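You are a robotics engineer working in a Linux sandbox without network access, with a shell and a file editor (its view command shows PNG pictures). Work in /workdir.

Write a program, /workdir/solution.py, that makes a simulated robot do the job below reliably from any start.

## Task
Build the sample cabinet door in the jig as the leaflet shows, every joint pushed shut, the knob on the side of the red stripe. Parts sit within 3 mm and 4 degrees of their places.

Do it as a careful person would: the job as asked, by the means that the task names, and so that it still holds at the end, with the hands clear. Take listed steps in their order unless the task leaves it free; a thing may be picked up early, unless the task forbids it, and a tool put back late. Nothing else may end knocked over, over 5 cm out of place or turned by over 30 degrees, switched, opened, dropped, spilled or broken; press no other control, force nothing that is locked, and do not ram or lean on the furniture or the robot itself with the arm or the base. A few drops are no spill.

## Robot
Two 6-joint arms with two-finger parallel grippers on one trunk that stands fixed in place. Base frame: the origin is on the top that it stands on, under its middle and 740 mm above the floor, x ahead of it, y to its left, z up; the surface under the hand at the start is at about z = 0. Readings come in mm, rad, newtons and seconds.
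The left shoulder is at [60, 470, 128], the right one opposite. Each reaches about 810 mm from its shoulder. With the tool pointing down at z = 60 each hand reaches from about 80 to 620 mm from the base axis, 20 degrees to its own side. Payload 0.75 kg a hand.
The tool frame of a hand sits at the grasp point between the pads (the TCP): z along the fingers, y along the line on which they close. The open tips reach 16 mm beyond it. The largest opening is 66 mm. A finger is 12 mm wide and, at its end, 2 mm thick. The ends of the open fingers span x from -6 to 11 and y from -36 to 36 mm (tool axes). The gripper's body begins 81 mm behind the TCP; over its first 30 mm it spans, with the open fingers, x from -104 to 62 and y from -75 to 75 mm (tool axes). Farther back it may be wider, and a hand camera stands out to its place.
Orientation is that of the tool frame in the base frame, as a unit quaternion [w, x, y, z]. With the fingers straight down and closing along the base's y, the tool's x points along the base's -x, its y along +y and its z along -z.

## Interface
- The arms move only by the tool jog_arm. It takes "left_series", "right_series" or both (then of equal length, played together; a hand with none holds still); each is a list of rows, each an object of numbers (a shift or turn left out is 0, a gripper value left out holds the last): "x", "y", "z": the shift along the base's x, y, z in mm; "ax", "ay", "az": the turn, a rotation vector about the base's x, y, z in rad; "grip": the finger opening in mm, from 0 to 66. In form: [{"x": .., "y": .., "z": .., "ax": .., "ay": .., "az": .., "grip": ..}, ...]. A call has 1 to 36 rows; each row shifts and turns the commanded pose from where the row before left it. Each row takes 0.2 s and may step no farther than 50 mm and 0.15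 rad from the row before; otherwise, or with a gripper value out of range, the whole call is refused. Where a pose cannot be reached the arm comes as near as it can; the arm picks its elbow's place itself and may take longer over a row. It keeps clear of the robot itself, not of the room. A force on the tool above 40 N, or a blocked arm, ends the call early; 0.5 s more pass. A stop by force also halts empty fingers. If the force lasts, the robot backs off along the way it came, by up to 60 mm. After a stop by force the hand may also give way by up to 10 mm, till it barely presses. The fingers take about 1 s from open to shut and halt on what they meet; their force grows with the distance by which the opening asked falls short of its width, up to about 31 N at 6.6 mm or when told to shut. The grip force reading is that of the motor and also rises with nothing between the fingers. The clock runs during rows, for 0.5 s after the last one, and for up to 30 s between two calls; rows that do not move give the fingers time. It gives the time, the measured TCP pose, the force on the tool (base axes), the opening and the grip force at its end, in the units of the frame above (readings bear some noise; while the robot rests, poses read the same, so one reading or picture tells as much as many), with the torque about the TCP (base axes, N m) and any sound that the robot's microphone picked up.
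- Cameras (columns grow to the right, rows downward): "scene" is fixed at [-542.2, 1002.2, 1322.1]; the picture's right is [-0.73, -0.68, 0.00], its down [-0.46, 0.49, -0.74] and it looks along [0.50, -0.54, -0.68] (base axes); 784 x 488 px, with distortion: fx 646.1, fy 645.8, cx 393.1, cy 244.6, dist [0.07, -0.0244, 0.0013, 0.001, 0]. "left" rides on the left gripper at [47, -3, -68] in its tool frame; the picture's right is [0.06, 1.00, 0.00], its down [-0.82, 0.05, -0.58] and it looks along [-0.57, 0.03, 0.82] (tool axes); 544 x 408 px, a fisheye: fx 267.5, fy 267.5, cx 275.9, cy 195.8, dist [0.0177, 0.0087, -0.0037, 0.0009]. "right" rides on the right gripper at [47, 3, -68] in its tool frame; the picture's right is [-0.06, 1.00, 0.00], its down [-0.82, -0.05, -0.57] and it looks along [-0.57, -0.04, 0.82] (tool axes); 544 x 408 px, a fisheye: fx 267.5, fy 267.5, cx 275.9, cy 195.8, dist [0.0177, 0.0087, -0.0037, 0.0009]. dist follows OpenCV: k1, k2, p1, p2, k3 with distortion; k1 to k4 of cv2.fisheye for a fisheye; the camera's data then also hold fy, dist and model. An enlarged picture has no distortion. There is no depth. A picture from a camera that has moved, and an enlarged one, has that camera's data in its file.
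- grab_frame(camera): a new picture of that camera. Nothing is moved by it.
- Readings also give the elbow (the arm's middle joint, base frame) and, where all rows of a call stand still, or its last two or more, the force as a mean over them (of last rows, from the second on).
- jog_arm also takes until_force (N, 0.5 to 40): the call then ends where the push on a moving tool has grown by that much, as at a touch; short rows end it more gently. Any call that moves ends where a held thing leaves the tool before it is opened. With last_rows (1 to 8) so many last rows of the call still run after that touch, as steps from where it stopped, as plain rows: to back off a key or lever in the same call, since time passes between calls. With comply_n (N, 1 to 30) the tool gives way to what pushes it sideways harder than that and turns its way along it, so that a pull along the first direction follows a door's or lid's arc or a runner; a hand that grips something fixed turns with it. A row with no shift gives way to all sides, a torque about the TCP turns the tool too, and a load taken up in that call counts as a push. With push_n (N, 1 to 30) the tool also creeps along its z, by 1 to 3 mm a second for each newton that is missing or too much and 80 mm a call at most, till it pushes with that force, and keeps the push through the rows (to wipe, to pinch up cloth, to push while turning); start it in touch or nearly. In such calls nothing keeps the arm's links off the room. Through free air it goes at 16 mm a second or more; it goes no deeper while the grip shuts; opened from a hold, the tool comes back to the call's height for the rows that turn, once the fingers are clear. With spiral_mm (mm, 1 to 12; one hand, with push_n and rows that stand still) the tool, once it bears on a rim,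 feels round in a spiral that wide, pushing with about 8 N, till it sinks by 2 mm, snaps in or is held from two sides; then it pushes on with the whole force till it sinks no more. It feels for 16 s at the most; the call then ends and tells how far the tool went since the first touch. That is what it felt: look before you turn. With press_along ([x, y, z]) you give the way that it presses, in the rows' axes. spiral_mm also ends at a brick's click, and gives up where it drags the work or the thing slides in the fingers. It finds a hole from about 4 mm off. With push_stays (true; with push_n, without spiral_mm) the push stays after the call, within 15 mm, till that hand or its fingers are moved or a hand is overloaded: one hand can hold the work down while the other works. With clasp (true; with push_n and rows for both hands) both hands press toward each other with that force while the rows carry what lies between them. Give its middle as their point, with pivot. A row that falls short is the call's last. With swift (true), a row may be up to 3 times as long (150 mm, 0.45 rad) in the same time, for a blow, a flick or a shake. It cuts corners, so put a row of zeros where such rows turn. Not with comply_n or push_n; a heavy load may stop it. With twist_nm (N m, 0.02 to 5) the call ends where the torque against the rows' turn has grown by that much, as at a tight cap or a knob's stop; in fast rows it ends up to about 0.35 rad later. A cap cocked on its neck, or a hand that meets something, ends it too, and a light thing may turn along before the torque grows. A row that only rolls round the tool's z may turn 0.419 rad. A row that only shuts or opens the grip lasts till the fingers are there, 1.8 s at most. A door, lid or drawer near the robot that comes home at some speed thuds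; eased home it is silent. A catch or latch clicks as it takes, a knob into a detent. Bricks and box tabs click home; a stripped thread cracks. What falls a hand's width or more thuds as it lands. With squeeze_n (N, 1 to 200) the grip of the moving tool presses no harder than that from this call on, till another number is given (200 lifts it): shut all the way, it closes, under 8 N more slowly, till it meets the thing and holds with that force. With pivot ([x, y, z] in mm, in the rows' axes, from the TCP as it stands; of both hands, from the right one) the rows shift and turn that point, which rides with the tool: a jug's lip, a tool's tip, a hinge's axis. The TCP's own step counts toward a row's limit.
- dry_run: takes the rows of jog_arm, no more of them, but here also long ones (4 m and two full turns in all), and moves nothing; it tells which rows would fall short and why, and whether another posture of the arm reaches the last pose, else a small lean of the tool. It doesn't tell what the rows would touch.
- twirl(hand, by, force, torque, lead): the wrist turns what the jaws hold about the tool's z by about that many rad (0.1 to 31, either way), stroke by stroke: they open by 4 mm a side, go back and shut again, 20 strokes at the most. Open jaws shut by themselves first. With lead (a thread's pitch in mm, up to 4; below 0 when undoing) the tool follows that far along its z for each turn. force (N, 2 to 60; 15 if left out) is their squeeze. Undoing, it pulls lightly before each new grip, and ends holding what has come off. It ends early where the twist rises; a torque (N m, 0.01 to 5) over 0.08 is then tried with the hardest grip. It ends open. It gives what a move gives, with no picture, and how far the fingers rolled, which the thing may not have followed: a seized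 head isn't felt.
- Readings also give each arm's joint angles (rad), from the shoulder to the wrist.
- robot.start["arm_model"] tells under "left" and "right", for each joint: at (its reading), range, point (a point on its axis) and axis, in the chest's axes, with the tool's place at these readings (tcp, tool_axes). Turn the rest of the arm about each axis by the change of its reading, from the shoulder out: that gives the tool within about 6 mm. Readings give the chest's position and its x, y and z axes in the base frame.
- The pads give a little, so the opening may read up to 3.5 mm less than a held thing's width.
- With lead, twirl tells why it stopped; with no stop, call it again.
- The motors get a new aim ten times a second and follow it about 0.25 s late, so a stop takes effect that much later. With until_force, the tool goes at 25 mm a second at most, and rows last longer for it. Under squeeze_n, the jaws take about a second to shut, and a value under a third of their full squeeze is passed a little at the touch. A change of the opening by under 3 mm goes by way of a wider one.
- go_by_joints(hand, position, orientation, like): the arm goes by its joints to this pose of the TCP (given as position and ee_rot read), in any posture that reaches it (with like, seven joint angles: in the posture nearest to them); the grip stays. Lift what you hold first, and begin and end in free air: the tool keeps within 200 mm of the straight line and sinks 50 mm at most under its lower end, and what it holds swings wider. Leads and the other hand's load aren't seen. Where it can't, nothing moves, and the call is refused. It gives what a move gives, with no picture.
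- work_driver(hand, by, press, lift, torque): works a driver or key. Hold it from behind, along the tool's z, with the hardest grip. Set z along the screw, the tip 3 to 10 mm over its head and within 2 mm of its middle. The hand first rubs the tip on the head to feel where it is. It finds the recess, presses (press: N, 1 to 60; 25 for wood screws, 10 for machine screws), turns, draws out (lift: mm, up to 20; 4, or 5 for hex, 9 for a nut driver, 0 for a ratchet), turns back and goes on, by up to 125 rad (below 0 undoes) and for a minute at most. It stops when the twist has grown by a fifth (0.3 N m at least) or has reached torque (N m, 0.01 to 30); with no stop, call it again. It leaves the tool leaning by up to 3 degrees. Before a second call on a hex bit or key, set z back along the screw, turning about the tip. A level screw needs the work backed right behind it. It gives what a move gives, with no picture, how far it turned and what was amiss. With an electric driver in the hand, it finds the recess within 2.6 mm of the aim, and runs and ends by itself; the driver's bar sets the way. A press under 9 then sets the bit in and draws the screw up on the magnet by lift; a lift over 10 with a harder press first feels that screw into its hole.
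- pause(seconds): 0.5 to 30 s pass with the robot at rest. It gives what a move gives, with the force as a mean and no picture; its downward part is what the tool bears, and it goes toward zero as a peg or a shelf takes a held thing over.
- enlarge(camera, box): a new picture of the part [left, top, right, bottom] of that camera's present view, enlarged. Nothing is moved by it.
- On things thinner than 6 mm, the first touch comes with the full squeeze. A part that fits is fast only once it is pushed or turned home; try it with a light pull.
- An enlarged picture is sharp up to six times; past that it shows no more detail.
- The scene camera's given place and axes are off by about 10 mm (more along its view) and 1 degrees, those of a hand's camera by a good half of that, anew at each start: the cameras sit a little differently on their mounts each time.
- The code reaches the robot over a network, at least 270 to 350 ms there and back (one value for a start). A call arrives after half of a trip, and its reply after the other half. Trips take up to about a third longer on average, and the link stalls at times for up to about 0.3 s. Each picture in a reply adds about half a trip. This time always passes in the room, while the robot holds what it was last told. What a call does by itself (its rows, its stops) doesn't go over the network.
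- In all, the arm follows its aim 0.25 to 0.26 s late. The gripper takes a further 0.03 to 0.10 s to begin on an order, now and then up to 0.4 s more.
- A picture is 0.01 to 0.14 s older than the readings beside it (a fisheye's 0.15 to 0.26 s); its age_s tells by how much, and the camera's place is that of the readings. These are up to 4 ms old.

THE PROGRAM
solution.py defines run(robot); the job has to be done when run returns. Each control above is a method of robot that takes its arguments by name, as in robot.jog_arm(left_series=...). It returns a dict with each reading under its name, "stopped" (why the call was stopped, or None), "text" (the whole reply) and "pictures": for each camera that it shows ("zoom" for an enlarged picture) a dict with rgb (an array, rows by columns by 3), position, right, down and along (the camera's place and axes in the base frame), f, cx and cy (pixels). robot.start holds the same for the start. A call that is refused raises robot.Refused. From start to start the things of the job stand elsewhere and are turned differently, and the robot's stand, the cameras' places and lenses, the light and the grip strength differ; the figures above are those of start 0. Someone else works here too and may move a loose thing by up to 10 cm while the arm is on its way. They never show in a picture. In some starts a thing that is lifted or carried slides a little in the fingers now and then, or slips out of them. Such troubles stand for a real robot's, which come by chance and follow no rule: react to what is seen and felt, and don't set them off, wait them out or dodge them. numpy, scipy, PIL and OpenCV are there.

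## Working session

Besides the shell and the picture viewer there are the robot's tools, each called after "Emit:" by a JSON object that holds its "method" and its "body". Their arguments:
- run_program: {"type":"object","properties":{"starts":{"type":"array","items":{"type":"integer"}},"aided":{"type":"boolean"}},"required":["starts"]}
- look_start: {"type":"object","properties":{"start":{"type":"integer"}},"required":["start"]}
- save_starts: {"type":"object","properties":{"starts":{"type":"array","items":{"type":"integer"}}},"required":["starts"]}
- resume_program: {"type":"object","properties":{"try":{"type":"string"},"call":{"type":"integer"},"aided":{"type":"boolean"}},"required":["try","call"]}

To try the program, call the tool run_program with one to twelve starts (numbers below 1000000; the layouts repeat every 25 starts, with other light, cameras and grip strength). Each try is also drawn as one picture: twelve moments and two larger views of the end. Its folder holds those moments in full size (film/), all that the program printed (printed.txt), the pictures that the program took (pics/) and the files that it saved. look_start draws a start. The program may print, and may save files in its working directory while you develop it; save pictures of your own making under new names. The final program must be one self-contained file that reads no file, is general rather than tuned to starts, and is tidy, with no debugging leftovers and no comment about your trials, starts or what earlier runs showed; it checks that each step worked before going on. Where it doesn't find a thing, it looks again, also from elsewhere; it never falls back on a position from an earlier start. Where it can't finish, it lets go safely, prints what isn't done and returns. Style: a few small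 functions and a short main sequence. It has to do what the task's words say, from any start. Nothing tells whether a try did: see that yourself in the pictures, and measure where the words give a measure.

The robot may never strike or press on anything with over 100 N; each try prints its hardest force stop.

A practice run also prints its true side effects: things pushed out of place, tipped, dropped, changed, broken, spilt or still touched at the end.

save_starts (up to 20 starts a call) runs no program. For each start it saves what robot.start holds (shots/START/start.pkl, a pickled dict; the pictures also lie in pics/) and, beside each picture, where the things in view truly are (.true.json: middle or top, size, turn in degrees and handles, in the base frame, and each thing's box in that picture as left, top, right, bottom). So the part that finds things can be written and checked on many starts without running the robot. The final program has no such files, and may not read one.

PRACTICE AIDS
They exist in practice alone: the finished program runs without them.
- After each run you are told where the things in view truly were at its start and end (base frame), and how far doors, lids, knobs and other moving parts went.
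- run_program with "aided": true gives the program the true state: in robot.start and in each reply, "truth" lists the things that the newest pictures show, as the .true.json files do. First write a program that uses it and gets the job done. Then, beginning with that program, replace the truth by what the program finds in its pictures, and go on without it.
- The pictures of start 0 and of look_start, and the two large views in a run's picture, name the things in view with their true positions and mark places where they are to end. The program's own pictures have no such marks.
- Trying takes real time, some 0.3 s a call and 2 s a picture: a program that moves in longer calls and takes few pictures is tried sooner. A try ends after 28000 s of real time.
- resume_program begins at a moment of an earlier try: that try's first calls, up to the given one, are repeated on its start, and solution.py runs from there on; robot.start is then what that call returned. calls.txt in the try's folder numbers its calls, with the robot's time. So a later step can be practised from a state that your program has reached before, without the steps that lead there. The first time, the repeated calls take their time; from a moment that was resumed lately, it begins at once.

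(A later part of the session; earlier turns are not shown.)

```bash
cd /workdir; cat src/a_geom.py src/b_kin.py src/c_shapes.py
```

```text
"""Builds the sample cabinet door in its jig with two arms.

The hand cameras survey the table, which also calibrates the arms. Each part is then
picked up, passed between the hands where reach or grip demands it, lined up over its
joint by fitting its edges in both hand cameras, pushed home and checked.
Lengths are in mm, angles in rad, poses are 4 x 4 matrices in the base frame.
"""
import copy
import functools
import itertools
from collections import namedtuple

import cv2
import numpy as np
from numpy.linalg import inv, norm
from scipy.ndimage import gaussian_filter1d
from scipy.spatial import ConvexHull
from scipy.spatial.transform import Rotation

X, Y, Z = range(3)
PI = np.pi
UP = np.array([0.0, 0.0, 1.0])
RANDOM = np.random.default_rng(0)


class Failed(Exception):
    """A step did not work."""


# ---------------------------------------------------------------- poses

def shift(x=0.0, y=0.0, z=0.0):
    """Pose, or array of poses, of a pure shift."""
    T = np.zeros(np.broadcast(x, y, z).shape + (4, 4)) + np.eye(4)
    T[..., X, 3], T[..., Y, 3], T[..., Z, 3] = x, y, z
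    return T


def turn(axis, angle):
    """Pose, or array of poses, of a turn about a coordinate axis."""
    T = np.zeros(np.shape(angle) + (4, 4)) + np.eye(4)
    i, j = (axis + 1) % 3, (axis + 2) % 3
    T[..., i, i] = T[..., j, j] = np.cos(angle)
    T[..., j, i] = np.sin(angle)
    T[..., i, j] = -T[..., j, i]
    return T


def to_pose(vector):
    """Pose from a shift and a rotation vector."""
    T = shift(*vector[:3])
    T[:3, :3] = cv2.Rodrigues(np.array(vector[3:], float))[0]
    return T


def step_between(A, B):
    """Shift and rotation vector, in base axes, that lead from pose A to pose B."""
    return np.r_[B[:3, 3] - A[:3, 3], Rotation.from_matrix(B[:3, :3] @ A[:3, :3].T).as_rotvec()]


def stepped(T, step):
    """Pose T after a shift and a turn in base axes."""
    return shift(*(T[:3, 3] + step[:3])) @ to_pose(np.r_[0, 0, 0, step[3:]]) @ shift(*-T[:3, 3]) @ T


def between(A, B, count):
    """So many evenly spaced poses after A, the last of them B."""
    step = step_between(A, B)
    return np.array([stepped(A, step * (k + 1) / count) for k in range(count)])


def carry(T, points):
    """Points given in a pose, or in each of an array of poses, seen from outside."""
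    if T.ndim == 2:
        return np.asarray(points) @ T[:3, :3].T + T[:3, 3]
    return np.asarray(points) @ np.swapaxes(T[..., :3, :3], -1, -2) + T[..., None, :3, 3]


def grid(*axes):
    """One flat array for each axis, together holding all combinations."""
    return [a.ravel() for a in np.meshgrid(*axes, indexing="ij")]


def unit(v):
    return v / norm(v, axis=-1, keepdims=True)


# ---------------------------------------------------------------- arm geometry

SIDES = {"left": 1, "right": -1}
SHOULDER = np.array([60.0, 470.0, 128.0])
UPPER_ARM, ELBOW_OFFSET, FOREARM, WRIST_TO_TCP = 300.0, 59.55, 300.0, 199.7
JOINT_SIGNS = {"left": np.array([-1, 1, 1, -1, 1, -1]), "right": np.ones(6)}
JOINT_LOW = np.array([-2.6, -1.5, 0.55, -2.4, 0.25, -2.95])
JOINT_HIGH = np.array([2.6, 1.15, 2.7, 2.4, 2.1, 2.95])
JOINT_PLAY = np.array([2, 3, 3, 3, 3, 3]) / 1e3          # rad, of joints that bear no weight
LEVER_PLAY = np.array([0, 37, 15, 0, 0, 0]) / 1e6        # rad more for each mm that the hand is held out
JOINT_SAG = np.array([0, 48, 16, 64, 32, 0]) / 1e6       # rad for each mm that the hand is held out
JOINT_GIVE = np.array([0, 2.6, 3.0, 0, 0, 0]) / 1e6     # rad per N mm, of the joints that bear a push


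def shoulder(side):
    return SHOULDER * [1, SIDES[side], 1]


def arm_links(side, q):
    """Poses of upper arm, forearm and tool for joint angles q."""
    q = np.moveaxis(q, -1, 0)
    upper = shift(*shoulder(side)) @ turn(Z, q[0]) @ turn(Y, q[1])
    fore = upper @ shift(ELBOW_OFFSET, 0, UPPER_ARM) @ turn(Y, q[2])
    wrist = fore @ shift(z=FOREARM) @ turn(Z, q[3]) @ turn(Y, q[4]) @ turn(Z, q[5])
    return upper, fore, wrist @ shift(z=WRIST_TO_TCP)


def forward(side, q):
    return arm_links(side, q)[2]


def inverse(side, T):
    """Joint angles for tool poses, elbow up; out of reach the elbow angle is out of range."""
    w = T[..., :3, 3] - WRIST_TO_TCP * T[..., :3, Z] - shoulder(side)
    upper, lean = np.hypot(ELBOW_OFFSET, UPPER_ARM), np.arctan2(ELBOW_OFFSET, UPPER_ARM)
    cosine = ((w * w).sum(-1) - upper ** 2 - FOREARM ** 2) / (2 * upper * FOREARM)
    bend = np.arccos(np.clip(cosine, -1, 1))
    waist = np.arctan2(w[..., Y], w[..., X])
    lift = (np.arctan2(np.hypot(w[..., X], w[..., Y]), w[..., Z]) - lean
            - np.arctan2(FOREARM * np.sin(bend), upper + FOREARM * np.cos(bend)))
    M = turn(Y, -lift - bend - lean) @ turn(Z, -waist) @ T
    return np.stack([waist, lift, bend + lean, np.arctan2(M[..., Y, Z], M[..., X, Z]),
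                     np.arccos(np.clip(M[..., Z, Z], -1, 1)),
                     np.arctan2(M[..., Z, Y], -M[..., Z, X])], -1)


def joint_margin(q):
    """How far joint angles are inside the working range, which keeps the wrist off the waist's axis."""
    lift, bend = q[..., 1], q[..., 2]
    out = ELBOW_OFFSET * np.cos(lift) + UPPER_ARM * np.sin(lift) + FOREARM * np.sin(lift + bend)
    return np.minimum(np.minimum(q - JOINT_LOW, JOINT_HIGH - q).min(-1), out / 400 - 0.13)


def levers(side, q, back=WRIST_TO_TCP / 2):
    """The mm by which a point this far behind the TCP sinks for each rad of each joint."""
    heights = (forward(side, q[..., None, :] + 1e-4 * np.eye(7, 6, -1)) @ shift(z=-back))[..., Z, 3]
    return (heights[..., :1] - heights[..., 1:]) / 1e-4


def joint_play(side, q):
    """How far each joint's command has to lead it to overcome its friction."""
    return JOINT_PLAY + LEVER_PLAY * abs(levers(side, q))


def read_joints(side, reply):
    """Joint angles of a reply, sharpened by its finer reading of the tool's position."""
    q = np.delete(reply[side + "_joint angles"], 2) * JOINT_SIGNS[side]
    place = forward(side, q)[:3, 3]
    J = (forward(side, q + 1e-4 * np.eye(6))[:, :3, 3] - place).T / 1e-4
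    miss = np.array(reply[side + "_position"]) - place
    return q + J.T @ np.linalg.solve(J @ J.T + 200 ** 2 * np.eye(3), miss)



# ---------------------------------------------------------------- shapes

def box(x, y, z):
    """Corners of a box; a single number stands for a span about zero."""
    return np.transpose(grid(*[(-a, a) if np.isscalar(a) else a for a in (x, y, z)])).astype(float)


def prism(half_length, outline):
    """Corners of a bar along x with the given y-z outline."""
    return np.array([[x, y, z] for x in (-half_length, half_length) for y, z in outline], float)


def mirrored(solid, axis):
    return [solid, solid * (1 - 2 * np.eye(3)[axis])]


class Shape:
    """A union of convex solids: their face planes, and short pieces of all edges."""

    def __init__(self, *solids):
        hulls = [ConvexHull(corners) for corners in solids]
        self.planes = np.array([np.resize(np.unique(h.equations.round(5) + 0.0, axis=0), (7, 4))
                                for h in hulls])
        self.solids, self.corners = solids, np.vstack(solids)
        self.edges = np.vstack([pieces for hull in hulls for pieces in self.creases(hull)])
        low, high = self.corners.min(0), self.corners.max(0)
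        spots = grid(*[np.linspace(a + min(9, (b - a) / 2), b - min(9, (b - a) / 2), 1 + int((b - a) / 24))
                       for a, b in zip(low, high)])
        self.balls = np.column_stack(spots + [np.full(len(spots[0]), 12.0)])

    def creases(self, hull):
        """Middles and half spans of the pieces of one solid's edges that the union has too."""
        for i, k in np.ndindex(hull.neighbors.shape):
            j = hull.neighbors[i, k]
            m, n = hull.equations[[i, j], :3]
            if j > i and m @ n < 0.999:
                a, b = hull.points[np.delete(hull.simplices[i], k)]
                count = int(np.ceil(1.7 * norm(b - a) ** 0.5))
                middles = a + (np.arange(count)[:, None] + 0.5) / count * (b - a)
                u, v = unit(m + n) / 20, unit(m - n) / 20
                buried = sum(distance(self.planes, middles + d) < 0 for d in (u, -u, v, -v))
                pieces = np.stack([middles, np.tile((b - a) / count / 2, (count, 1))], 1)
                yield pieces[(distance(self.planes, middles + u) > 0) == (buried < 2)]


def distance(planes, points):
    """Least distance of points from convex solids; negative inside."""
    heights = np.tensordot(planes[..., :3], points, (-1, -1)).T + planes[..., 3].T
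    return heights.max(-2).min(-1).T


def hidden(planes, eye, points):
    """Whether a convex solid lies between the eye and each point."""
    start = (planes[..., :3] @ eye + planes[..., 3] + 0.03)[..., None]
    rate = planes[..., :3] @ (points - eye).T + 1e-9
    enter = np.where(rate < 0, -start / rate, 0).max(1)
    leave = np.where(rate > 0, -start / rate, 1).min(1)
    return (np.maximum(enter, 0) < np.minimum(leave, 1)).any(0)


class Body:
    """A thing with a shape and a pose."""

    def __init__(self, name, shape, pose):
        self.name, self.shape, self.pose = name, shape, pose

    @property
    def planes(self):
        return self.shape.planes @ inv(self.pose)

    @property
    def corners(self):
        return carry(self.pose, self.shape.corners)


# Parts are described as they stand in the door: x along the stiles, y through the door, z up.
GROOVE = 3.4
STILE_SOLIDS = [box(150, 9.5, (-20, 12)), *mirrored(box(150, (GROOVE, 9.5), (12, 20)), Y),
                *mirrored(box((142, 150), GROOVE, (12, 20)), X)]
STILE = Shape(box(150, 9.5, 20))
PLAIN_STILE = Shape(*STILE_SOLIDS)
KNOB = Shape(box((116, 124), (-20.5, -9.5), 4), box((109, 131), (-27.5, -20.5), 11))
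KNOB_STILE = Shape(*[solid * [1, 1, -1] for solid in STILE_SOLIDS], *KNOB.solids)
RAIL = Shape(box(20, 9.5, 60), box(12, 3, 76))
RAIL_LIPS = mirrored(box((12, 20), (GROOVE, 9.5), 60), Y)
END_RAIL = Shape(box((-20, 12), 9.5, 60), box(12, 3, 76), *RAIL_LIPS)
MIDDLE_RAIL = Shape(box(12, 9.5, 60), box(12, 3, 76), *RAIL_LIPS, *[lip * [-1, 1, 1] for lip in RAIL_LIPS])
PANEL = Shape(box(52, 3, 66.5))
JIG = Shape(box(168, 40, (0, 12)), *mirrored(box((150.5, 168), 9.8, (12, 28)), X),
            *mirrored(prism(168, [(9.8, 12), (26, 12), (26, 32), (12, 32), (9.8, 28)]), Y))
RAIL_HOLDER = Shape(box(110, 45, (0, 23)))
PANEL_HOLDER, SLOTS = Shape(box(68, 80, (0, 25))), (-45, 45)
FULL_HOLDER = Shape(*PANEL_HOLDER.solids, *[box(52, 3, (25, 138)) + [0, y, 0] for y in SLOTS])
LEAFLET = Shape(prism(210, [(-99, 0), (54, 265), (97, 0)]))
FINGER_SOLIDS = [np.vstack([box((-0.5, 9.7), (0, 1.2), [15.65]), box((-14.1, 16.9), (3.8, 18.7), [-22])]),
                 np.vstack([box((-14.1, 16.9), (3.8, 18.7), [-22]), box((-28, 29), (7.6, 60), [-60])])]
FINGERS = [Shape(*[solid * [1, sign, 1] for solid in FINGER_SOLIDS]) for sign in (1, -1)]
ROOM = Body("room", Shape(box(2000, 2000, (-100, 0)), *[box(x, 2000, 2000) for x in ((-400, -240), (720, 900))]),
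            np.eye(4))
UNSEEN = Shape(box((130, 720), (-2000, 0), (0, 140)), box((-100, 130), (-2000, 0), (0, 60)),
               carry(turn(Z, -PI / 2), prism(1000, [(450, 0), (600, 290), (720, 290), (720, 0)])) - [0, 1000, 0])

# Balls (x, y, z, radius) that fill the robot.
FINGER_BALLS = np.array([
    [1.6, 1.2, 13.5, 2.2], [7.6, 1.2, 13.5, 2.2], [0, 3.4, 6, 3.8], [7.8, 3.4, 6, 3.8], [-1.5, 6.4, -4, 5.6],
    [7.8, 6.4, -4, 5.6], [-4, 10.5, -17, 8], [8, 10.5, -17, 8], [-7, 18, -35, 14], [6, 18, -35, 14],
    [0, 27, -60, 22]])
HAND_BALLS = np.array([[0, y, -98, 26] for y in (-55, -20, 20, 55)] + [
    [50, 0, -79, 21], [40, 0, -110, 26], [-72, 0, -108, 34], [0, 0, -135, 42], [0, 0, -170, 42]])
FOREARM_BALLS = np.array([[0, 0, z, 42] for z in (0, 60, 120, 180, 240, 300)])
UPPER_ARM_BALLS = np.array([[0, 0, z, 48] for z in (150, 225, 300)])
STAND_BALLS = np.array([[0, 0, 20, 48], [0, 0, 60, 45], [-110, 0, 700, 60]]
                       + [[max(0.36 * (110 - z), -148), 0, z, 28] for z in range(100, 700, 30)]
                       + [[60, y, z, 72] for y in (-470, 470) for z in (30, 110, 190)])


def carry_balls(T, balls):
    middles = carry(T, balls[:, :3])
    return np.concatenate([middles, np.broadcast_to(balls[:, 3:], middles.shape[:-1] + (1,))], -1)


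def hand_balls(opening):
    finger = FINGER_BALLS + [0, opening / 2, 0, 0]
    return np.vstack([finger, finger * [1, -1, 1, 1], HAND_BALLS])


def gap_to_solids(balls, planes):
    return (distance(planes, balls[..., :3]) - balls[..., 3]).min(-1)


def gap_to_balls(balls, others):
    a, b = balls[..., :3], others[..., :3]
    squares = (a * a).sum(-1)[..., None] + (b * b).sum(-1)[..., None, :] - 2 * a @ np.swapaxes(b, -1, -2)
    return (np.sqrt(abs(squares)) - balls[..., 3:] - others[..., None, :, 3]).min((-1, -2))
```

```bash
cd /workdir; cat src/d_arm.py src/e_view.py
```

```text
# ---------------------------------------------------------------- one arm

OPEN = 66
CONTACT = np.array([4.6, 0, 9])     # middle of the pads' touch, in the tool's frame
STRIDE, HELD_BACK = 4, 8            # of a glide, and the lag at which it counts as stuck
ROW_KEYS = ("x", "y", "z", "ax", "ay", "az")
ROW_LIMIT = np.array([49.0, 0.148])


def picture_pose(picture):
    T = shift(*picture["position"])
    T[:3, :3] = Rotation.from_matrix(np.transpose([picture[k] for k in ("right", "down", "along")])).as_matrix()
    return T


def row_steps(poses):
    """The steps along a chain of poses, and their sizes as shares of the longest row."""
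    steps = np.array([step_between(a, b) for a, b in zip(poses, poses[1:])])
    return steps, (norm(steps.reshape(-1, 2, 3), axis=2) / ROW_LIMIT).max(1)


class Arm:
    """One arm: its readings, its calibration and what it holds."""

    def __init__(self, robot, side):
        self.robot, self.side, self.other = robot, side, None
        self.error = np.zeros(15)       # joint offsets, shift of the base, offset of the fingers
        self.load = self.grasp = None   # the part held, and the tool's pose in that part
        self.width = OPEN               # of that part between the fingers
        self.read(robot.start)
        self.aim = self.q               # joint angles to which the command leads a joint without friction
        self.lens = robot.start["pictures"][side]
        self.mount = inv(forward(side, self.q)) @ picture_pose(self.lens)
        self.eye = self.mount           # the camera's true pose, seen from the fingers

    def read(self, reply):
        self.q, self.opening = read_joints(self.side, reply), reply[self.side + "_opening"]
        if self.load:
            self.load.pose = self.tool() @ inv(self.grasp)

    def tool(self, q=None):
        """True pose of the fingers' frame at joint readings q."""
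        q = self.q if q is None else q
        return shift(*self.error[6:9]) @ forward(self.side, q + self.error[:6]) @ to_pose(self.error[9:])

    def solve(self, T):
        """Joint readings at which the fingers' frame truly has pose T."""
        T = shift(*-self.error[6:9]) @ T @ inv(to_pose(self.error[9:]))
        return inverse(self.side, T) - self.error[:6]

    def fingers(self):
        return [Body("finger", shape, self.tool() @ shift(y=sign * self.opening / 2))
                for sign, shape in zip((1, -1), FINGERS)]

    def links(self, q):
        upper, fore, _ = arm_links(self.side, q)
        return np.concatenate([carry_balls(upper, UPPER_ARM_BALLS), carry_balls(fore, FOREARM_BALLS)], -2)

    def balls(self, q=None, opening=None):
        """Balls that fill the arm and its hand."""
        q, hand = self.q if q is None else q, hand_balls(self.opening if opening is None else opening)
        return np.concatenate([self.links(q), carry_balls(self.tool(q), hand)], -2)

    def load_balls(self, q):
        return carry_balls(self.tool(q) @ inv(self.grasp), self.load.shape.balls)

    def hold(self, part):
        """From now on the part rides with the tool, as it stands now."""
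        self.load, self.grasp = part, inv(part.pose) @ self.tool()

    def jog(self, rows):
        reply = self.robot.jog_arm(**{self.side + "_series": rows})
        trouble = reply["stopped"] or next((key for key in reply if "out of reach" in key), None)
        for arm in (self.other, self):
            arm.read(reply)
            if arm.load and arm.opening < 2.5:
                arm.load, trouble = None, "the %s slipped out of the fingers" % arm.load.name
        if trouble:
            self.aim = self.q
            raise Failed(trouble)

    def grip(self, opening):
        self.jog([{"grip": float(min(opening, OPEN))}, {}])

    def drive(self, aims):
        """Aim at these joint angles, one a row, allowing for the sag under the hand's weight."""
        aims, rows = np.array([self.aim, *aims]), []
        for step, size in zip(*row_steps(forward(self.side, aims - JOINT_SAG * levers(self.side, aims)))):
            rows += [step / (1 + int(size))] * (1 + int(size))
        for some in np.array_split(rows, 1 + len(rows) // 36):
            self.jog([dict(zip(ROW_KEYS, map(float, row))) for row in some])
        self.aim = aims[-1]

    def leading(self, start, path):
        """The commands that take the joints from `start` through a path, ahead of it by their play."""
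        aims, lead = [], self.aim - start
        for last, q in zip([start, *path], path):
            play = joint_play(self.side, q)
            lead = np.clip(lead + 30 * (q - last), -play, play)
            aims.append(q + lead)
        return aims

    def follow(self, path):
        """Run through joint angles in free air, and come to rest with no strain on the joints."""
        aims = self.leading(self.q, path)
        self.drive([*aims, aims[-1], path[-1]])
        self.aim = self.q

    def sweep(self, waypoints):
        """Go through joint angles on straight legs that begin and end gently."""
        path = []
        for a, b in zip([self.q] + waypoints, waypoints):
            size = 8 * row_steps(forward(self.side, np.linspace(a, b, 9)))[1].max()
            t = np.linspace(0, 1, 3 + int(size / 0.68))[1:, None]
            path += list(a + (b - a) * t * t * (3 - 2 * t))
        self.follow(path)

    def slide(self, T, row=12.0):
        """Take the tool to pose T in a straight line, `row` mm a row."""
        step = step_between(self.tool(), T)
        path = self.solve(between(self.tool(), T, 1 + int(max(norm(step[:3]), 300 * norm(step[3:])) / row)))
        if joint_margin(path).min() < -0.1:
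            raise Failed("the %s hand cannot reach that far" % self.side)
        self.follow(path)

    def reach(self, T):
        """Slide to pose T in free air, and correct what the soft joints fall short of it."""
        for _ in range(4):
            if norm(step_between(self.tool(), T) * [1, 1, 0.5, 100, 100, 100]) < 1.6:
                break
            self.slide(T)
        note("      reach", _, (step_between(self.tool(), T) * [1, 1, 1, 57, 57, 57]).round(1))

    def glide(self, T, way, spot=CONTACT, blind=0):
        """Go along `way` to pose T in short strides, till there or stuck. Returns the distance left.

        A spot of the tool's frame is steered along a straight line, except over the last `blind` mm.
        """
        end, steer, q = carry(T, spot), np.zeros(3), self.q
        distance_left = (end - carry(self.tool(), spot)) @ way
        for ahead in np.linspace(distance_left, 0, 2 + int(max(distance_left, 0) / STRIDE))[1:]:
            last, q = q, self.solve(shift(*steer - ahead * way) @ T)
            self.drive(self.leading(last, np.linspace(last, q, 4)[1:]))
            miss = end - ahead * way - carry(self.tool(), spot)
            distance_left = miss @ way + ahead
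            if miss @ way > HELD_BACK or (miss + steer) @ way > 1.5 * HELD_BACK:
                break
            steer += 0.5 * miss * (ahead > blind)
        return distance_left

    def press(self, newtons):
        """Bear down with about this force without drifting aside."""
        arms = levers(self.side, self.q, 0) * (JOINT_GIVE > 0)
        lead = np.sign(arms) * joint_play(self.side, self.q) + newtons * arms * JOINT_GIVE
        self.drive([*np.linspace(self.aim, self.q + lead, 5)[1:], self.q + lead])

    def ease(self):
        """Take all strain off the arm where it stands."""
        self.drive(np.linspace(self.aim, self.q, 3)[1:])


# ---------------------------------------------------------------- pictures

UNBLOCKED = 5000.0


class View:
    """An enlarged picture of a hand camera, and how far each pixel sees before the robot is in the way."""

    def __init__(self, arm, picture):
        self.arm, self.rgb = arm, picture["rgb"]
        self.f, self.middle = picture["f"], np.array([picture["cx"], picture["cy"]])
        self.q = inverse(arm.side, picture_pose(picture) @ inv(arm.mount))
        self.locate()
        height, width = self.rgb.shape[:2]
        balls = np.vstack([arm.links(arm.q)[:-2], arm.other.balls(), STAND_BALLS])
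        middles, radii = carry(inv(self.pose), balls[:, :3]), balls[:, 3]
        along = self.rays(np.mgrid[2:width:4, 2:height:4].T) @ middles.T
        inside = along ** 2 + radii ** 2 - (middles ** 2).sum(1)
        depth = np.where((inside > 0) & (along > 0), along - np.sqrt(abs(inside)), UNBLOCKED).min(-1)
        depth = cv2.resize(np.float32(depth), (width, height), interpolation=cv2.INTER_NEAREST)
        self.depth = self.past_fingers = np.pad(depth[4:-4, 4:-4], 4)
        self.depth = self.behind(arm.fingers() + arm.other.fingers(), 0.015)

    def locate(self):
        self.pose = self.arm.tool(self.q) @ self.arm.eye

    def rays(self, pixels):
        return unit(np.insert((pixels - self.middle) / self.f, Z, 1, axis=-1))

    def behind(self, bodies, rim):
        """How far each pixel sees with these bodies, and a rim of so many rad around them, in the way too."""
        depth = self.depth
        for body in bodies:
            for solid in body.shape.solids:
                corners = carry(inv(self.pose) @ body.pose, solid)
                pixels = self.middle + self.f * corners[:, :2] / np.maximum(corners[:, 2:], 5)
                if corners[:, Z].max() > 5:
                    outline, mask = cv2.convexHull(pixels.astype(np.int32)), np.zeros(depth.shape, np.uint8)
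                    cv2.fillConvexPoly(mask, outline, 1)
                    cv2.polylines(mask, [outline], True, 1, 1 + int(2 * rim * self.f))
                    depth = np.where(mask, np.minimum(depth, np.float32(corners[:, Z].min())), depth)
        return depth

    def project(self, points):
        local = carry(inv(self.pose), points)
        return self.middle + self.f * local[..., :2] / np.maximum(local[..., 2:], 1e-3)

    def shows(self, points, depth=None):
        depth = self.depth if depth is None else depth
        return sample(depth, self.project(points), cv2.INTER_NEAREST) > norm(points - self.pose[:3, 3], axis=-1)


def sample(image, pixels, blend=cv2.INTER_LINEAR):
    """Image values at an array of pixel positions; zero outside."""
    flat = np.clip(pixels, -9, 9999).reshape(-1, 2).astype(np.float32)
    square = np.resize(flat, (len(flat) // 512 + 1, 512, 2))
    values = cv2.remap(image, square, None, blend).reshape((-1,) + image.shape[2:])
    return values[:len(flat)].reshape(pixels.shape[:-1] + image.shape[2:])


# ---------------------------------------------------------------- fitting shapes to edges

STEPS = np.arange(-18, 19)
STAGES = ((1, 40), (0.3, 40), (0.1, 1), (0, 1))     # share of the slack that is searched, and beginnings


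class Marks:
    """The pieces of a body's edges that a view shows, and the steps in colour across them."""

    def __init__(self, view, body, solids):
        self.view, self.body = view, body
        middles, halves = np.moveaxis(body.shape.edges, 1, 0)
        ends = carry(body.pose, np.array([middles - 0.8 * halves, middles + 0.8 * halves]))
        keep = np.flatnonzero(view.shows(ends).all(0))
        for end in ends:
            keep = keep[~hidden(solids, view.pose[:3, 3], end[keep])]
        a, b = view.project(ends[:, keep])
        self.points, self.pixels, self.spans = ends.mean(0)[keep], (a + b) / 2, (b - a) / 2
        self.normals = unit(self.spans[:, ::-1] * [1, -1] + 1e-9)
        self.weights, self.directions = np.minimum(norm(b - a, axis=1) / 8, 1), unit(halves[keep])

    def rates(self, pivot):
        """Pixels by which each mark moves across its edge as the body moves in the pivot's axes."""
        moved = self.view.project(self.points[:, None] + pivot[:3, :3].T / 100) - self.pixels[:, None]
        rates = (moved * self.normals[:, None]).sum(-1) * 100
        return np.hstack([rates, np.cross(carry(inv(pivot), self.points), rates)])

    def profiles(self, stride):
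        """Strength and place of the colour steps across each mark, in strides."""
        across = self.pixels[:, None] + stride * STEPS[:, None] * self.normals[:, None]
        spots = across[:, :, None] + np.linspace(-1, 1, 7)[:, None] * self.spans[:, None, None]
        colours = np.sqrt(sample(self.view.rgb, spots).mean(2) / 255)
        slope = norm(gaussian_filter1d(colours, 0.8, axis=1, order=1), axis=2)
        before, after = np.roll(slope, 1, 1), np.roll(slope, -1, 1)
        away = norm(self.points - self.view.pose[:3, 3], axis=1, keepdims=True)
        seen = sample(self.view.depth, across, cv2.INTER_NEAREST) > away
        peak = (slope > before) & (slope >= after) & (abs(STEPS) < 17) & seen
        place = STEPS + peak * 0.5 * (after - before) / np.maximum(2 * slope - before - after, 1e-9)
        return peak * np.clip((slope - 0.003) / 0.035, 0, 1) ** 1.3, place


class Slack:
    """Views and bodies that may move together, by about so many mm and rad in a pivot's axes."""

    def __init__(self, members, pivot, mm, rad):
        self.members, self.pivot = members, pivot
        self.sigma = np.r_[np.broadcast_to(mm, 3), np.broadcast_to(rad, 3)]

    def rates(self, marks):
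        sign = (marks.body in self.members) - (marks.view in self.members)
        return marks.rates(self.pivot) * self.sigma * sign if sign else np.zeros((len(marks.points), 6))

    def give(self, move):
        motion = self.pivot @ to_pose(move * self.sigma) @ inv(self.pivot)
        for member in self.members:
            member.pose = motion @ member.pose


def align(rates, weights, strength, place, done, tries):
    """The motion, in sigmas, that best lays marks on colour steps, from a number of random beginnings."""
    count, size = rates.shape
    moves = RANDOM.normal(0, 1, (tries, size)) * np.linspace(0, 1.3, tries)[:, None]
    for blur in (3.0, 2.0, 1.3, 0.9)[0 if tries > 1 else 1:]:
        near, moment = (gaussian_filter1d(a, blur, axis=1) * blur * 2.5 for a in (strength, strength * place))
        for _ in range(3):
            shifts = moves @ rates.T
            at = np.arange(count), np.clip(np.rint(shifts).astype(int) - STEPS[0], 0, len(STEPS) - 1)
            support = near[at] / (near[at] + 0.25)
            trust = support * weights / (2 * blur ** 2)
            pull = (trust * (moment[at] / (near[at] + 1e-9) - shifts)) @ rates - done - moves
            stiffness = np.array([rates.T * row @ rates for row in trust]) + np.eye(size)
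            moves += np.linalg.solve(stiffness, pull[..., None])[..., 0]
    best = np.argmax(support @ weights - ((done + moves) ** 2).sum(1))
    return moves[best], support[best]


def converge(pairs, slacks, bodies, stages=STAGES, stray=0.0):
    """Coarse to fine, move the slacks till the edges match. Returns the marks and a score."""
    def give(move):
        for slack, part in zip(slacks, np.split(move, np.cumsum([len(s.sigma) for s in slacks]))):
            slack.give(part)
        return move

    done = give(np.concatenate([RANDOM.normal(0, stray, len(s.sigma)) * (s.sigma > 0) for s in slacks]))
    for share, tries in stages:
        found = [Marks(view, body, np.vstack([b.planes for b in {body, *bodies}])) for view, body in pairs]
        found = [marks for marks in found if len(marks.points) > 3]
        if not found:
            return [], -np.inf
        columns = []
        for marks in found:
            rates = np.hstack([slack.rates(marks) for slack in slacks])
            stride = np.clip(share * np.percentile(norm(rates, axis=1), 80) / 7, 1, 5)
            columns.append((rates / stride, marks.weights, *marks.profiles(stride)))
        move, support = align(*map(np.concatenate, zip(*columns)), done, tries)
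        done = done + give(move)
    for marks, part in zip(found, np.split(support, np.cumsum([len(m.points) for m in found]))):
        marks.support = part
    return found, evidence(found) - done @ done


def fit(pairs, slacks, bodies=(), attempts=2):
    """Move the slacks so that in each (view, body) pair the body's edges lie on the picture's.

    `bodies` may hide edges. Returns the marks, each with the support that it found.
    """
    members = list({member for slack in slacks for member in slack.members})
    before, results = [member.pose for member in members], []
    for attempt in range(attempts):
        found, score = converge(pairs, slacks, bodies, stray=min(attempt, 0.8))
        results.append((found, score, [member.pose for member in members]))
        for member, pose in zip(members, before):
            member.pose = pose
    found, _, poses = max(results, key=lambda result: result[1])
    for member, pose in zip(members, poses):
        member.pose = pose
    return found


def agreement(found):
    """Share of the marks that lie on an edge of their picture."""
    return sum(m.support @ m.weights for m in found) / (sum(m.weights.sum() for m in found) + 3)


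def pinned(found):
    """The least such share among the marks that would show a slide along one of their body's axes."""
    crosswise = [(m.support, m.weights[:, None] * (1 - m.directions ** 2)) for m in found]
    return np.min((sum(s @ w for s, w in crosswise) + 3) / (sum(w.sum(0) for _, w in crosswise) + 5))


def evidence(found):
    """How many more marks lie on an edge of their picture than would by chance."""
    return sum((m.support - 0.3) @ m.weights for m in found)
```

```bash
cd /workdir; cat src/f_calib.py src/g_find.py src/h_cell.py
```

```text
# ---------------------------------------------------------------- calibration

ARM_SIGMA = np.r_[0.03, 0.03, 0.03, 0.05, 0.05, 0.08, 5, 5, 3, 1, 1, 1, 0.005, 0.005, 0.005]


def features(view):
    """Rays to the distinctive spots of a picture, and their descriptions."""
    grey = np.sqrt(view.rgb.mean(2))
    grey = np.uint8(np.clip(grey / np.percentile(grey, 99), 0, 1) * 255)
    sift = cv2.SIFT_create(1200, contrastThreshold=0.01)
    spots, looks = sift.detectAndCompute(grey, cv2.erode(np.uint8(view.depth == UNBLOCKED), np.ones((9, 9))))
    return view.rays(np.array([spot.pt for spot in spots])), np.sqrt(looks / looks.sum(1, keepdims=True))


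def matches(views):
    """For each spot that two views share: the numbers of the views, and its ray in each."""
    numbers, rays = [], []
    for (i, (a, looks_a)), (j, (b, looks_b)) in itertools.combinations(enumerate(map(features, views)), 2):
        unlike = 1 - looks_a @ looks_b.T
        best, (least, second) = unlike.argmin(1), np.partition(unlike, 1)[:, :2].T
        for k in np.flatnonzero((least < 0.64 * second) & (unlike.argmin(0)[best] == np.arange(len(a)))):
            numbers.append((i, j))
            rays.append((a[k], b[best[k]]))
    return np.transpose(numbers), np.swapaxes(rays, 0, 1)


def calibrate(arms, views):
    """Find the arms' errors at which matched rays meet. Returns the points where they do."""
    numbers, rays = matches(views)

    def crossings(x):
        for arm, part in zip(arms, x.reshape(2, -1)):
            arm.error = part * ARM_SIGMA
        for view in views:
            view.locate()
        poses = np.array([view.pose for view in views])[numbers]
        (a, b), (here, there) = np.einsum("...ij,...j->...i", poses[..., :3, :3], rays), poses[..., :3, 3]
        off_a, off_b, normal = np.cross(there - here, a), np.cross(there - here, b), np.cross(a, b)
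        depth = (off_b * normal).sum(1) / (normal * normal).sum(1)
        return (off_a * b).sum(1) / norm(np.hstack([off_a, off_b]), axis=1), here + a * depth[:, None]

    x = np.zeros(2 * len(ARM_SIGMA))
    for scale in np.geomspace(0.06, 0.002, 20):
        miss = crossings(x)[0]
        J = np.transpose([crossings(x + d)[0] - miss for d in np.eye(len(x)) / 1000]) * 1000
        trust = 1 / (3 * scale ** 2 * (1 + (miss / scale) ** 2) ** 2)
        x = x - np.linalg.solve(J.T * trust @ J + np.eye(len(x)), J.T * trust @ miss + x)
    miss, points = crossings(x)
    return points[abs(miss) < 0.002]


class ArmSlack:
    """The errors of an arm, which move all of its views."""

    def __init__(self, arm, views):
        self.arm, self.sigma = arm, ARM_SIGMA / 2
        self.members = [view for view in views if view.arm is arm]
        poses, steps = [view.pose for view in self.members], []
        for move in np.eye(len(self.sigma)) / 1000:
            self.give(move)
            steps.append([step_between(pose, view.pose) * 1000 for pose, view in zip(poses, self.members)])
            self.give(-move)
        self.steps = dict(zip(self.members, np.moveaxis(steps, 0, -1)))

    def rates(self, marks):
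        steps = self.steps.get(marks.view, np.zeros((6, len(self.sigma))))
        return -marks.rates(shift(*marks.view.pose[:3, 3])) @ steps

    def give(self, move):
        self.arm.error = self.arm.error + move * self.sigma
        for view in self.members:
            view.locate()


def top_side(body):
    """The direction of the body's axis that points most nearly up."""
    axis = abs(body.pose[Z, :3]).argmax()
    return body.pose[:3, axis] * np.sign(body.pose[Z, axis])


def lay_flat(body):
    body.pose = stepped(body.pose, np.r_[0, 0, 0, np.cross(top_side(body), UP)])
    body.pose = shift(z=-body.corners[:, Z].min()) @ body.pose


def polish(arms, views, bodies):
    """Refine the arms' errors on the edges of known bodies, of which those on the table lie flat."""
    slacks = [ArmSlack(arm, views) for arm in arms]
    sunk = np.median([body.corners[:, Z].min() for body in bodies])
    for slack in slacks:
        slack.give(-sunk * np.eye(len(slack.sigma))[6 + Z] / slack.sigma)
    for body in bodies:
        body.pose = shift(z=-sunk) @ body.pose
        flat = top_side(body)[Z] > 0.998 and abs(body.corners[:, Z].min()) < 7
        if flat:
            lay_flat(body)
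        free = np.array([1, 1, not flat]), np.array([not flat, not flat, 1])
        slacks.append(Slack([body], shift(*body.pose[:3, 3]), 4 * free[0], 0.015 * free[1]))
    converge(list(itertools.product(views, bodies)), slacks, bodies, [(share, 1) for share in (2, 2, 1, 1, 0, 0, 0)])


# ---------------------------------------------------------------- finding things by colour

CELL = 4.0
PLAN_X, PLAN_Y = np.arange(-60, 700, CELL), np.arange(-560, 760, CELL)
WHITE, BROWN = 0, 1


def plan_points(height):
    return np.stack(np.meshgrid(PLAN_X, PLAN_Y, [height], indexing="ij"), -1)[:, :, 0]


def colours(view, pixels):
    """How white and how brown these pixels are, measured against the table top."""
    table = plan_points(0)[20:-35:3, 10:-10:3]
    table = sample(view.rgb, view.project(table[view.shows(table)]))
    table = np.median(np.log(table + 3.0), 0)
    red, green, blue = np.moveaxis(np.log(sample(view.rgb, pixels) + 3.0) - table, -1, 0)
    white = np.clip((blue - red) / 0.35, -0.3, 1) * np.clip((blue + 0.5) / 0.4, 0, 1)
    brown = np.clip((red - green + 0.3 * np.minimum(blue - red, 0)) / 0.14, -0.2, 1)
    return white, brown


def plan(views, known, colour, height):
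    """A map of one colour on a level plane, from all views, leaving out the known bodies."""
    points, total, count = plan_points(height), 0, 0.3
    for view in views:
        weight = view.shows(points, view.behind(known, 0.005)) * unit(view.pose[:3, 3] - points)[..., Z] ** 2
        total, count = total + weight * colours(view, view.project(points))[colour], count + weight
    return np.float32(total / count)


def rectangles(colour_map, length, width, near, radius, rim=12):
    """Yields (contrast, pose) of the places, best first, where the map shows a rectangle of that size."""
    reach = int((np.hypot(length, width) / 2 + 2 * rim) / CELL)
    u, v = np.mgrid[-reach:reach + 1, -reach:reach + 1] * CELL
    yaws, scores = np.arange(0, PI, PI / 36), []
    for yaw in yaws:
        along = abs(u * np.cos(yaw) + v * np.sin(yaw)) - length / 2
        across = abs(v * np.cos(yaw) - u * np.sin(yaw)) - width / 2
        inside, ends, sides = (np.clip(0.5 - np.maximum(a, b) / CELL, 0, 1) for a, b in (
            (along, across), (abs(along - rim) - rim / 2, across), (along, abs(across - rim) - rim / 2)))
        kernel = inside / inside.sum() - 0.3 * ends / ends.sum() - 0.5 * sides / sides.sum()
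        scores.append(cv2.filter2D(colour_map, -1, kernel, borderType=cv2.BORDER_CONSTANT))
    best, turns = np.max(scores, 0), np.argmax(scores, 0)
    spots = plan_points(0)[..., :2]
    best[norm(spots - near, axis=2) > radius] = -1
    while True:
        i, j = np.unravel_index(best.argmax(), best.shape)
        yield best[i, j], shift(PLAN_X[i], PLAN_Y[j]) @ turn(Z, yaws[turns[i, j]])
        best[norm(spots - spots[i, j], axis=2) < 25] = -1


# How each shape may lie: its pose on the table, and length, width and height of its top.
Rest = namedtuple("Rest", "pose length width heights")
RESTS = {
    STILE: [Rest(shift(z=9.5) @ turn(X, PI / 2), 300, 40, [19]), Rest(shift(z=20), 300, 19, [40])],
    RAIL: [Rest(shift(z=9.5) @ turn(X, PI / 2) @ turn(Y, PI / 2), 120, 40, [19]),
           Rest(shift(z=20) @ turn(Y, PI / 2), 120, 19, [40])],
    PANEL: [Rest(shift(z=3) @ turn(X, PI / 2), 104, 133, [6]), Rest(shift(z=71.5), 104, 8, [32, 132])],
    JIG: [Rest(np.eye(4), 336, 70, [20])],
    RAIL_HOLDER: [Rest(np.eye(4), 220, 90, [23])],
    FULL_HOLDER: [Rest(shift(y=y), 104, 8, [32, 132]) for y in SLOTS]}
FIXTURES = {JIG: BROWN, RAIL_HOLDER: BROWN, FULL_HOLDER: WHITE}
KINDS = {STILE: STILE, PLAIN_STILE: STILE, KNOB_STILE: STILE,
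         RAIL: RAIL, END_RAIL: RAIL, MIDDLE_RAIL: RAIL, PANEL: PANEL}
LEANS = [shift(z=4 + 70 * abs(tilt)) @ turn(Y, tilt) for tilt in (-0.33, -0.15, 0, 0.15, 0.33)] + [
    shift(z=6) @ turn(X, tilt) for tilt in (-0.35, 0.35)] + [shift(z=24)]


def refit(body, views, known, mm, rad, attempts=1):
    """Fit one body to the views. Returns how well it agrees with them."""
    slack = Slack([body], shift(*body.pose[:3, 3]), mm, rad)
    return agreement(fit([(view, body) for view in views], [slack], known, attempts))


def find(shape, views, known, near, radius):
    """The body of this shape that the views show best beside the known ones, and how well it fits."""
    def places(rest, lift=0):
        colour = FIXTURES.get(shape, WHITE)
        masked = [body for body in known if body.shape not in (RAIL_HOLDER, PANEL_HOLDER)]
        colour_map = np.mean([plan(views, masked, colour, height + lift) for height in rest.heights], 0)
        return rectangles(colour_map, rest.length, rest.width, near, radius)

    def tried(pose, contrast, mm, rad):
        body = Body("thing", shape, pose)
        share = refit(body, views, known, mm, rad, 3 if shape in FIXTURES else 1)
        return contrast * share ** 3, share, body

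    results = [tried(place @ rest.pose, contrast, [5, 5, 1], [0.01, 0.01, 0.05]) for rest in RESTS[shape]
               for contrast, place in itertools.islice(places(rest), 3)]
    best = max(results, key=lambda result: result[0])
    if shape not in FIXTURES and best[1] < 0.62:
        rest = RESTS[shape][0]
        contrast, place = next(places(rest, 8))
        middle = shift(*rest.pose[:3, 3])
        results += [tried(place @ middle @ lean @ inv(middle) @ rest.pose, 0.9 * contrast, 6, 0.1) for lean in LEANS]
    return max(results, key=lambda result: result[0])[:0:-1]


def redness(jig, side, views, known):
    """How red the reddest line along one wall of the jig is, in the views that show it."""
    points = carry(jig.pose, [[[x, 26 * side, z] for x in np.linspace(-120, 120, 24)] for z in (20, 24, 28)])
    normal, solids = side * jig.pose[:3, Y], np.vstack([body.planes for body in known])
    reds, weights = [0], [0.01]
    for view in views:
        eye = view.pose[:3, 3]
        way = eye - points.mean((0, 1))
        clear = ~hidden(solids, eye, points.reshape(-1, 3) + normal).reshape(points.shape[:2])
        seen = (clear & view.shows(points)).all(0)
        if seen.any() and unit(way) @ normal > 0.2:
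            reds.append(max(np.log(sample(view.rgb, view.project(points[:, seen])) + 3.0).mean(1) @ [1, -1, 0]))
            weights.append(seen.mean() * min(view.f * (way @ normal) / (way @ way), 2) ** 2)
    return np.average(reds, weights=weights)


def find_leaflet(points, views):
    """The slanted board on which most of the matched points lie."""
    points, best = points[(abs(points - [500, 0, 140]) < [250, 600, 125]).all(1)], []
    for yaw in -PI / 2 + np.arange(-0.5, 0.5, 0.01):
        along, deep, high = carry(turn(Z, -yaw), points).T
        foot = deep - high * 153 / 265
        near = abs(foot[::10, None] - foot) < 4
        on = near[near.sum(1).argmax()]
        if on.sum() > len(best):
            best = along[on]
            pose = turn(Z, yaw) @ shift(np.percentile(best, [1, 99]).mean(), np.median(foot[on]) + 99)
    leaflet = Body("leaflet", LEAFLET, pose)
    refit(leaflet, views, [], [2, 20, 0], [0, 0, 0.01], 3)
    return leaflet


# ---------------------------------------------------------------- moving and looking

HOME = {"left": np.array([-0.3, -0.6, 1.7, 0, 1.5, 0]), "right": np.array([0.3, -0.6, 1.7, 0, 1.5, 0])}
EASY = 0.15     # rad that the joints keep from their limits where there is a choice
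ABOVE_FINGERS = turn(X, -0.36)


def bearing(azimuth, elevation):
    return (turn(Z, azimuth) @ turn(Y, -elevation))[..., :3, X]


def lens_pixels(lens, local):
    """Where points in a hand camera's axes lie in its whole picture."""
    aside = norm(local[..., :2], axis=-1, keepdims=True) + 1e-9
    return [lens["cx"], lens["cy"]] + lens["f"] * np.arctan2(aside, local[..., 2:]) * local[..., :2] / aside


def blocked(balls, eye, points):
    """Whether a ball lies between the eye and each point."""
    ways, middles = points - eye, balls[:, :3] - eye
    shares = np.clip(ways @ middles.T / (ways * ways).sum(1, keepdims=True), 0, 1)
    return (norm(shares[..., None] * ways[:, None] - middles, axis=2) < balls[:, 3]).any(1)


class Cell:
    """The two arms, and what is known to stand on the table."""

    def __init__(self, robot):
        self.robot = robot
        self.arms = left, right = [Arm(robot, side) for side in SIDES]
        left.other, right.other = right, left
        self.unseen = Body("unseen", UNSEEN, shift(y=800))
        self.bodies = []                # all things known
        self.door, self.loose = [], []  # the jig and the parts in it, and the other parts
        self.slots = []                 # poses of the panels in their holder
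        self.explored = False
        self.whim = np.zeros((3, 3))    # a bias among orientations, so that a step that keeps failing is varied

    def supposing(self, bodies):
        """The same cell with these things on the table instead."""
        cell = copy.copy(self)
        cell.bodies = bodies
        return cell

    def free(self):
        return [arm for arm in self.arms if not arm.load]

    def holder(self):
        return next((arm for arm in self.arms if arm.load), None)

    def others(self, part):
        return [body for body in self.bodies if body is not part]

    def bias(self, poses):
        return abs((self.whim * poses[..., :3, :3]).sum((-1, -2)) + self.whim.sum())

    def gaps(self, arm, q, opening=None, ignored=(), alone=False):
        """Least gap between an arm, with its load, and all else, for each row of joint angles."""
        planes = np.vstack([b.planes for b in [ROOM, self.unseen] + self.bodies
                            if b is not arm.load and b not in ignored])
        other, gaps = STAND_BALLS[:1] if alone else arm.other.balls(), []
        for some in np.array_split(q, 1 + len(q) // 60):
            balls, own = arm.balls(some, opening), np.inf
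            if arm.load and arm.load not in ignored:
                load = arm.load_balls(some)
                balls, own = np.concatenate([balls, load], 1), gap_to_balls(load, arm.links(some))
            gaps.append(np.minimum.reduce(np.broadcast_arrays(
                own, gap_to_solids(balls, planes), gap_to_balls(balls, other),
                gap_to_balls(balls[:, len(UPPER_ARM_BALLS):], STAND_BALLS))))
        return np.concatenate(gaps)

    def exits(self, arm, q):
        """Joint angles from which q is reached from above or along the fingers."""
        T = arm.tool(q)
        exits = arm.solve(np.array([shift(z=up) @ T @ shift(z=-back) for up in (0, 50, 110) for back in (0, 50)]))
        return exits[(joint_margin(exits) > 0) | (np.arange(len(exits)) == 0)]

    def route(self, arm, goal):
        """Waypoints of a free way to joint angles `goal`, or None."""
        ends = np.array([arm.q, goal])
        (at_start, at_goal), exits = self.gaps(arm, ends), [self.exits(arm, q) for q in ends]
        for stray in np.linspace(0, 1, 400):
            out, back = (options[RANDOM.integers(len(options)) * (stray > 0)] for options in exits)
            vias = [out, back] + stray * RANDOM.normal([0, -0.6, 0, 0, 0, 0], 0.8, (2, 6))
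            way = [arm.q, out, *np.clip(vias, JOINT_LOW + EASY, JOINT_HIGH - EASY)[:2 * (stray > 0.06)], back, goal]
            path = np.vstack([np.linspace(a, b, 2 + int(abs(b - a).max() / 0.04)) for a, b in zip(way, way[1:])])
            need = np.minimum(32 - 12 * stray, np.minimum(at_start - 2 + 40 * abs(path - arm.q).max(1),
                                                          at_goal - 2 + 40 * abs(path - goal).max(1)))
            if (joint_margin(path).min() > min(joint_margin(ends).min(), 0.06) - 0.01
                    and all((self.gaps(arm, path[k::4]) > need[k::4]).all() for k in (1, 3, 0, 2))):
                return [b for a, b in zip(way, way[1:]) if abs(b - a).max() > 1e-3]
        return None

    def go(self, arm, goal, way=None):
        """Take an arm to joint angles, round whatever is in the way."""
        way = way or self.route(arm, goal)
        if way is None:
            raise Failed("no free way for the %s arm" % arm.side)
        if way:
            arm.sweep(way)

    def home(self, arm):
        if abs(arm.q - HOME[arm.side]).max() > 0.1:
            self.go(arm, HOME[arm.side])

    def picture(self, arm, box):
        return View(arm, self.robot.enlarge(camera=arm.side, box=[int(b) for b in box])["pictures"]["zoom"])

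    def snap(self, arm, points, rim=14):
        """A picture, from where the arm stands, enlarged to these points."""
        size = np.array(arm.lens["rgb"].shape[1::-1])
        pixels = np.clip(lens_pixels(arm.lens, carry(inv(arm.tool() @ arm.eye), points)), 0, size)
        side = np.clip(np.ptp(pixels, axis=0).max() + 2 * rim, 96, size.min()) // 1
        corner = np.clip((pixels.min(0) + pixels.max(0) - side) / 2, 0, size - side) // 1
        return self.picture(arm, np.r_[corner, corner + side])

    def viewpoints(self, arm, points, way, distance, roll=None, tried=()):
        """Joint angles from which the arm's camera sees the points, best first, and their costs.

        `way` is the direction, from the points, in which the camera had best stand, away from the views `tried`.
        """
        azimuth, elevation, reach = grid(np.arange(0, 2 * PI, PI / 12), np.radians([12, 24, 36, 48, 60, 72, 84]),
                                         distance * np.array([0.8, 1, 1.3, 1.7, 2.3]))
        places = shift(*points.mean(0)) @ turn(Z, azimuth) @ turn(Y, PI / 2 - elevation) @ shift(z=reach)
        solids = np.vstack([b.planes for b in [ROOM] + self.bodies])
        others = np.vstack([arm.other.balls(), STAND_BALLS])
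        covered = np.array([hidden(solids, eye, points) | blocked(others, eye, points) for eye in places[:, :3, 3]])
        cameras = places[:, None] @ turn(X, PI) @ turn(Z, np.arange(0, 2 * PI, PI / 8)) @ ABOVE_FINGERS
        q = arm.solve(cameras @ inv(arm.eye))
        place, spin = np.nonzero(joint_margin(q) > EASY)
        q, local = q[place, spin], carry(inv(cameras[place, spin]), points)
        column, row = np.moveaxis(lens_pixels(arm.lens, local), -1, 0)
        missed = covered[place] | (row < 8) | (row > 400) | (abs(column - 272) > np.where(row < 150, 200, row / 3))
        ways = bearing(azimuth, elevation)[place]
        cost = np.arccos(np.clip(ways @ unit(way), -1, 1)) + abs(reach / distance - 1)[place] + 3 * missed.mean(1)
        cost += 0.04 * abs(q - arm.q).sum(1) if roll is None else 0.2 * abs(q[:, 5] - roll)
        for view in tried:
            cost += 10 * np.maximum(ways @ unit(view.pose[:3, 3] - points.mean(0)) - 0.8, 0)
        for some in np.array_split(np.argsort(cost), 1 + len(cost) // 100):
            for k in some[self.gaps(arm, q[some]) > 35]:
                yield q[k], cost[k]

    def face(self, arms, points, way, distance, **wishes):
        """Bring the camera of the best suited of these arms to see the points. Returns that arm."""
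        offers = [(cost, q, arm) for arm in arms
                  for q, cost in itertools.islice(self.viewpoints(arm, points, way, distance, **wishes), 4)]
        for _, q, arm in sorted(offers, key=lambda offer: offer[0]):
            way = self.route(arm, q)
            if way is not None:
                self.go(arm, q, way)
                return arm
        raise Failed("no place to look from")

    def look(self, points, way, distance, rim=14, tried=()):
        """A picture of the points, by a free hand."""
        return self.snap(self.face(self.free(), points, way, distance, tried=tried), points, rim)
```

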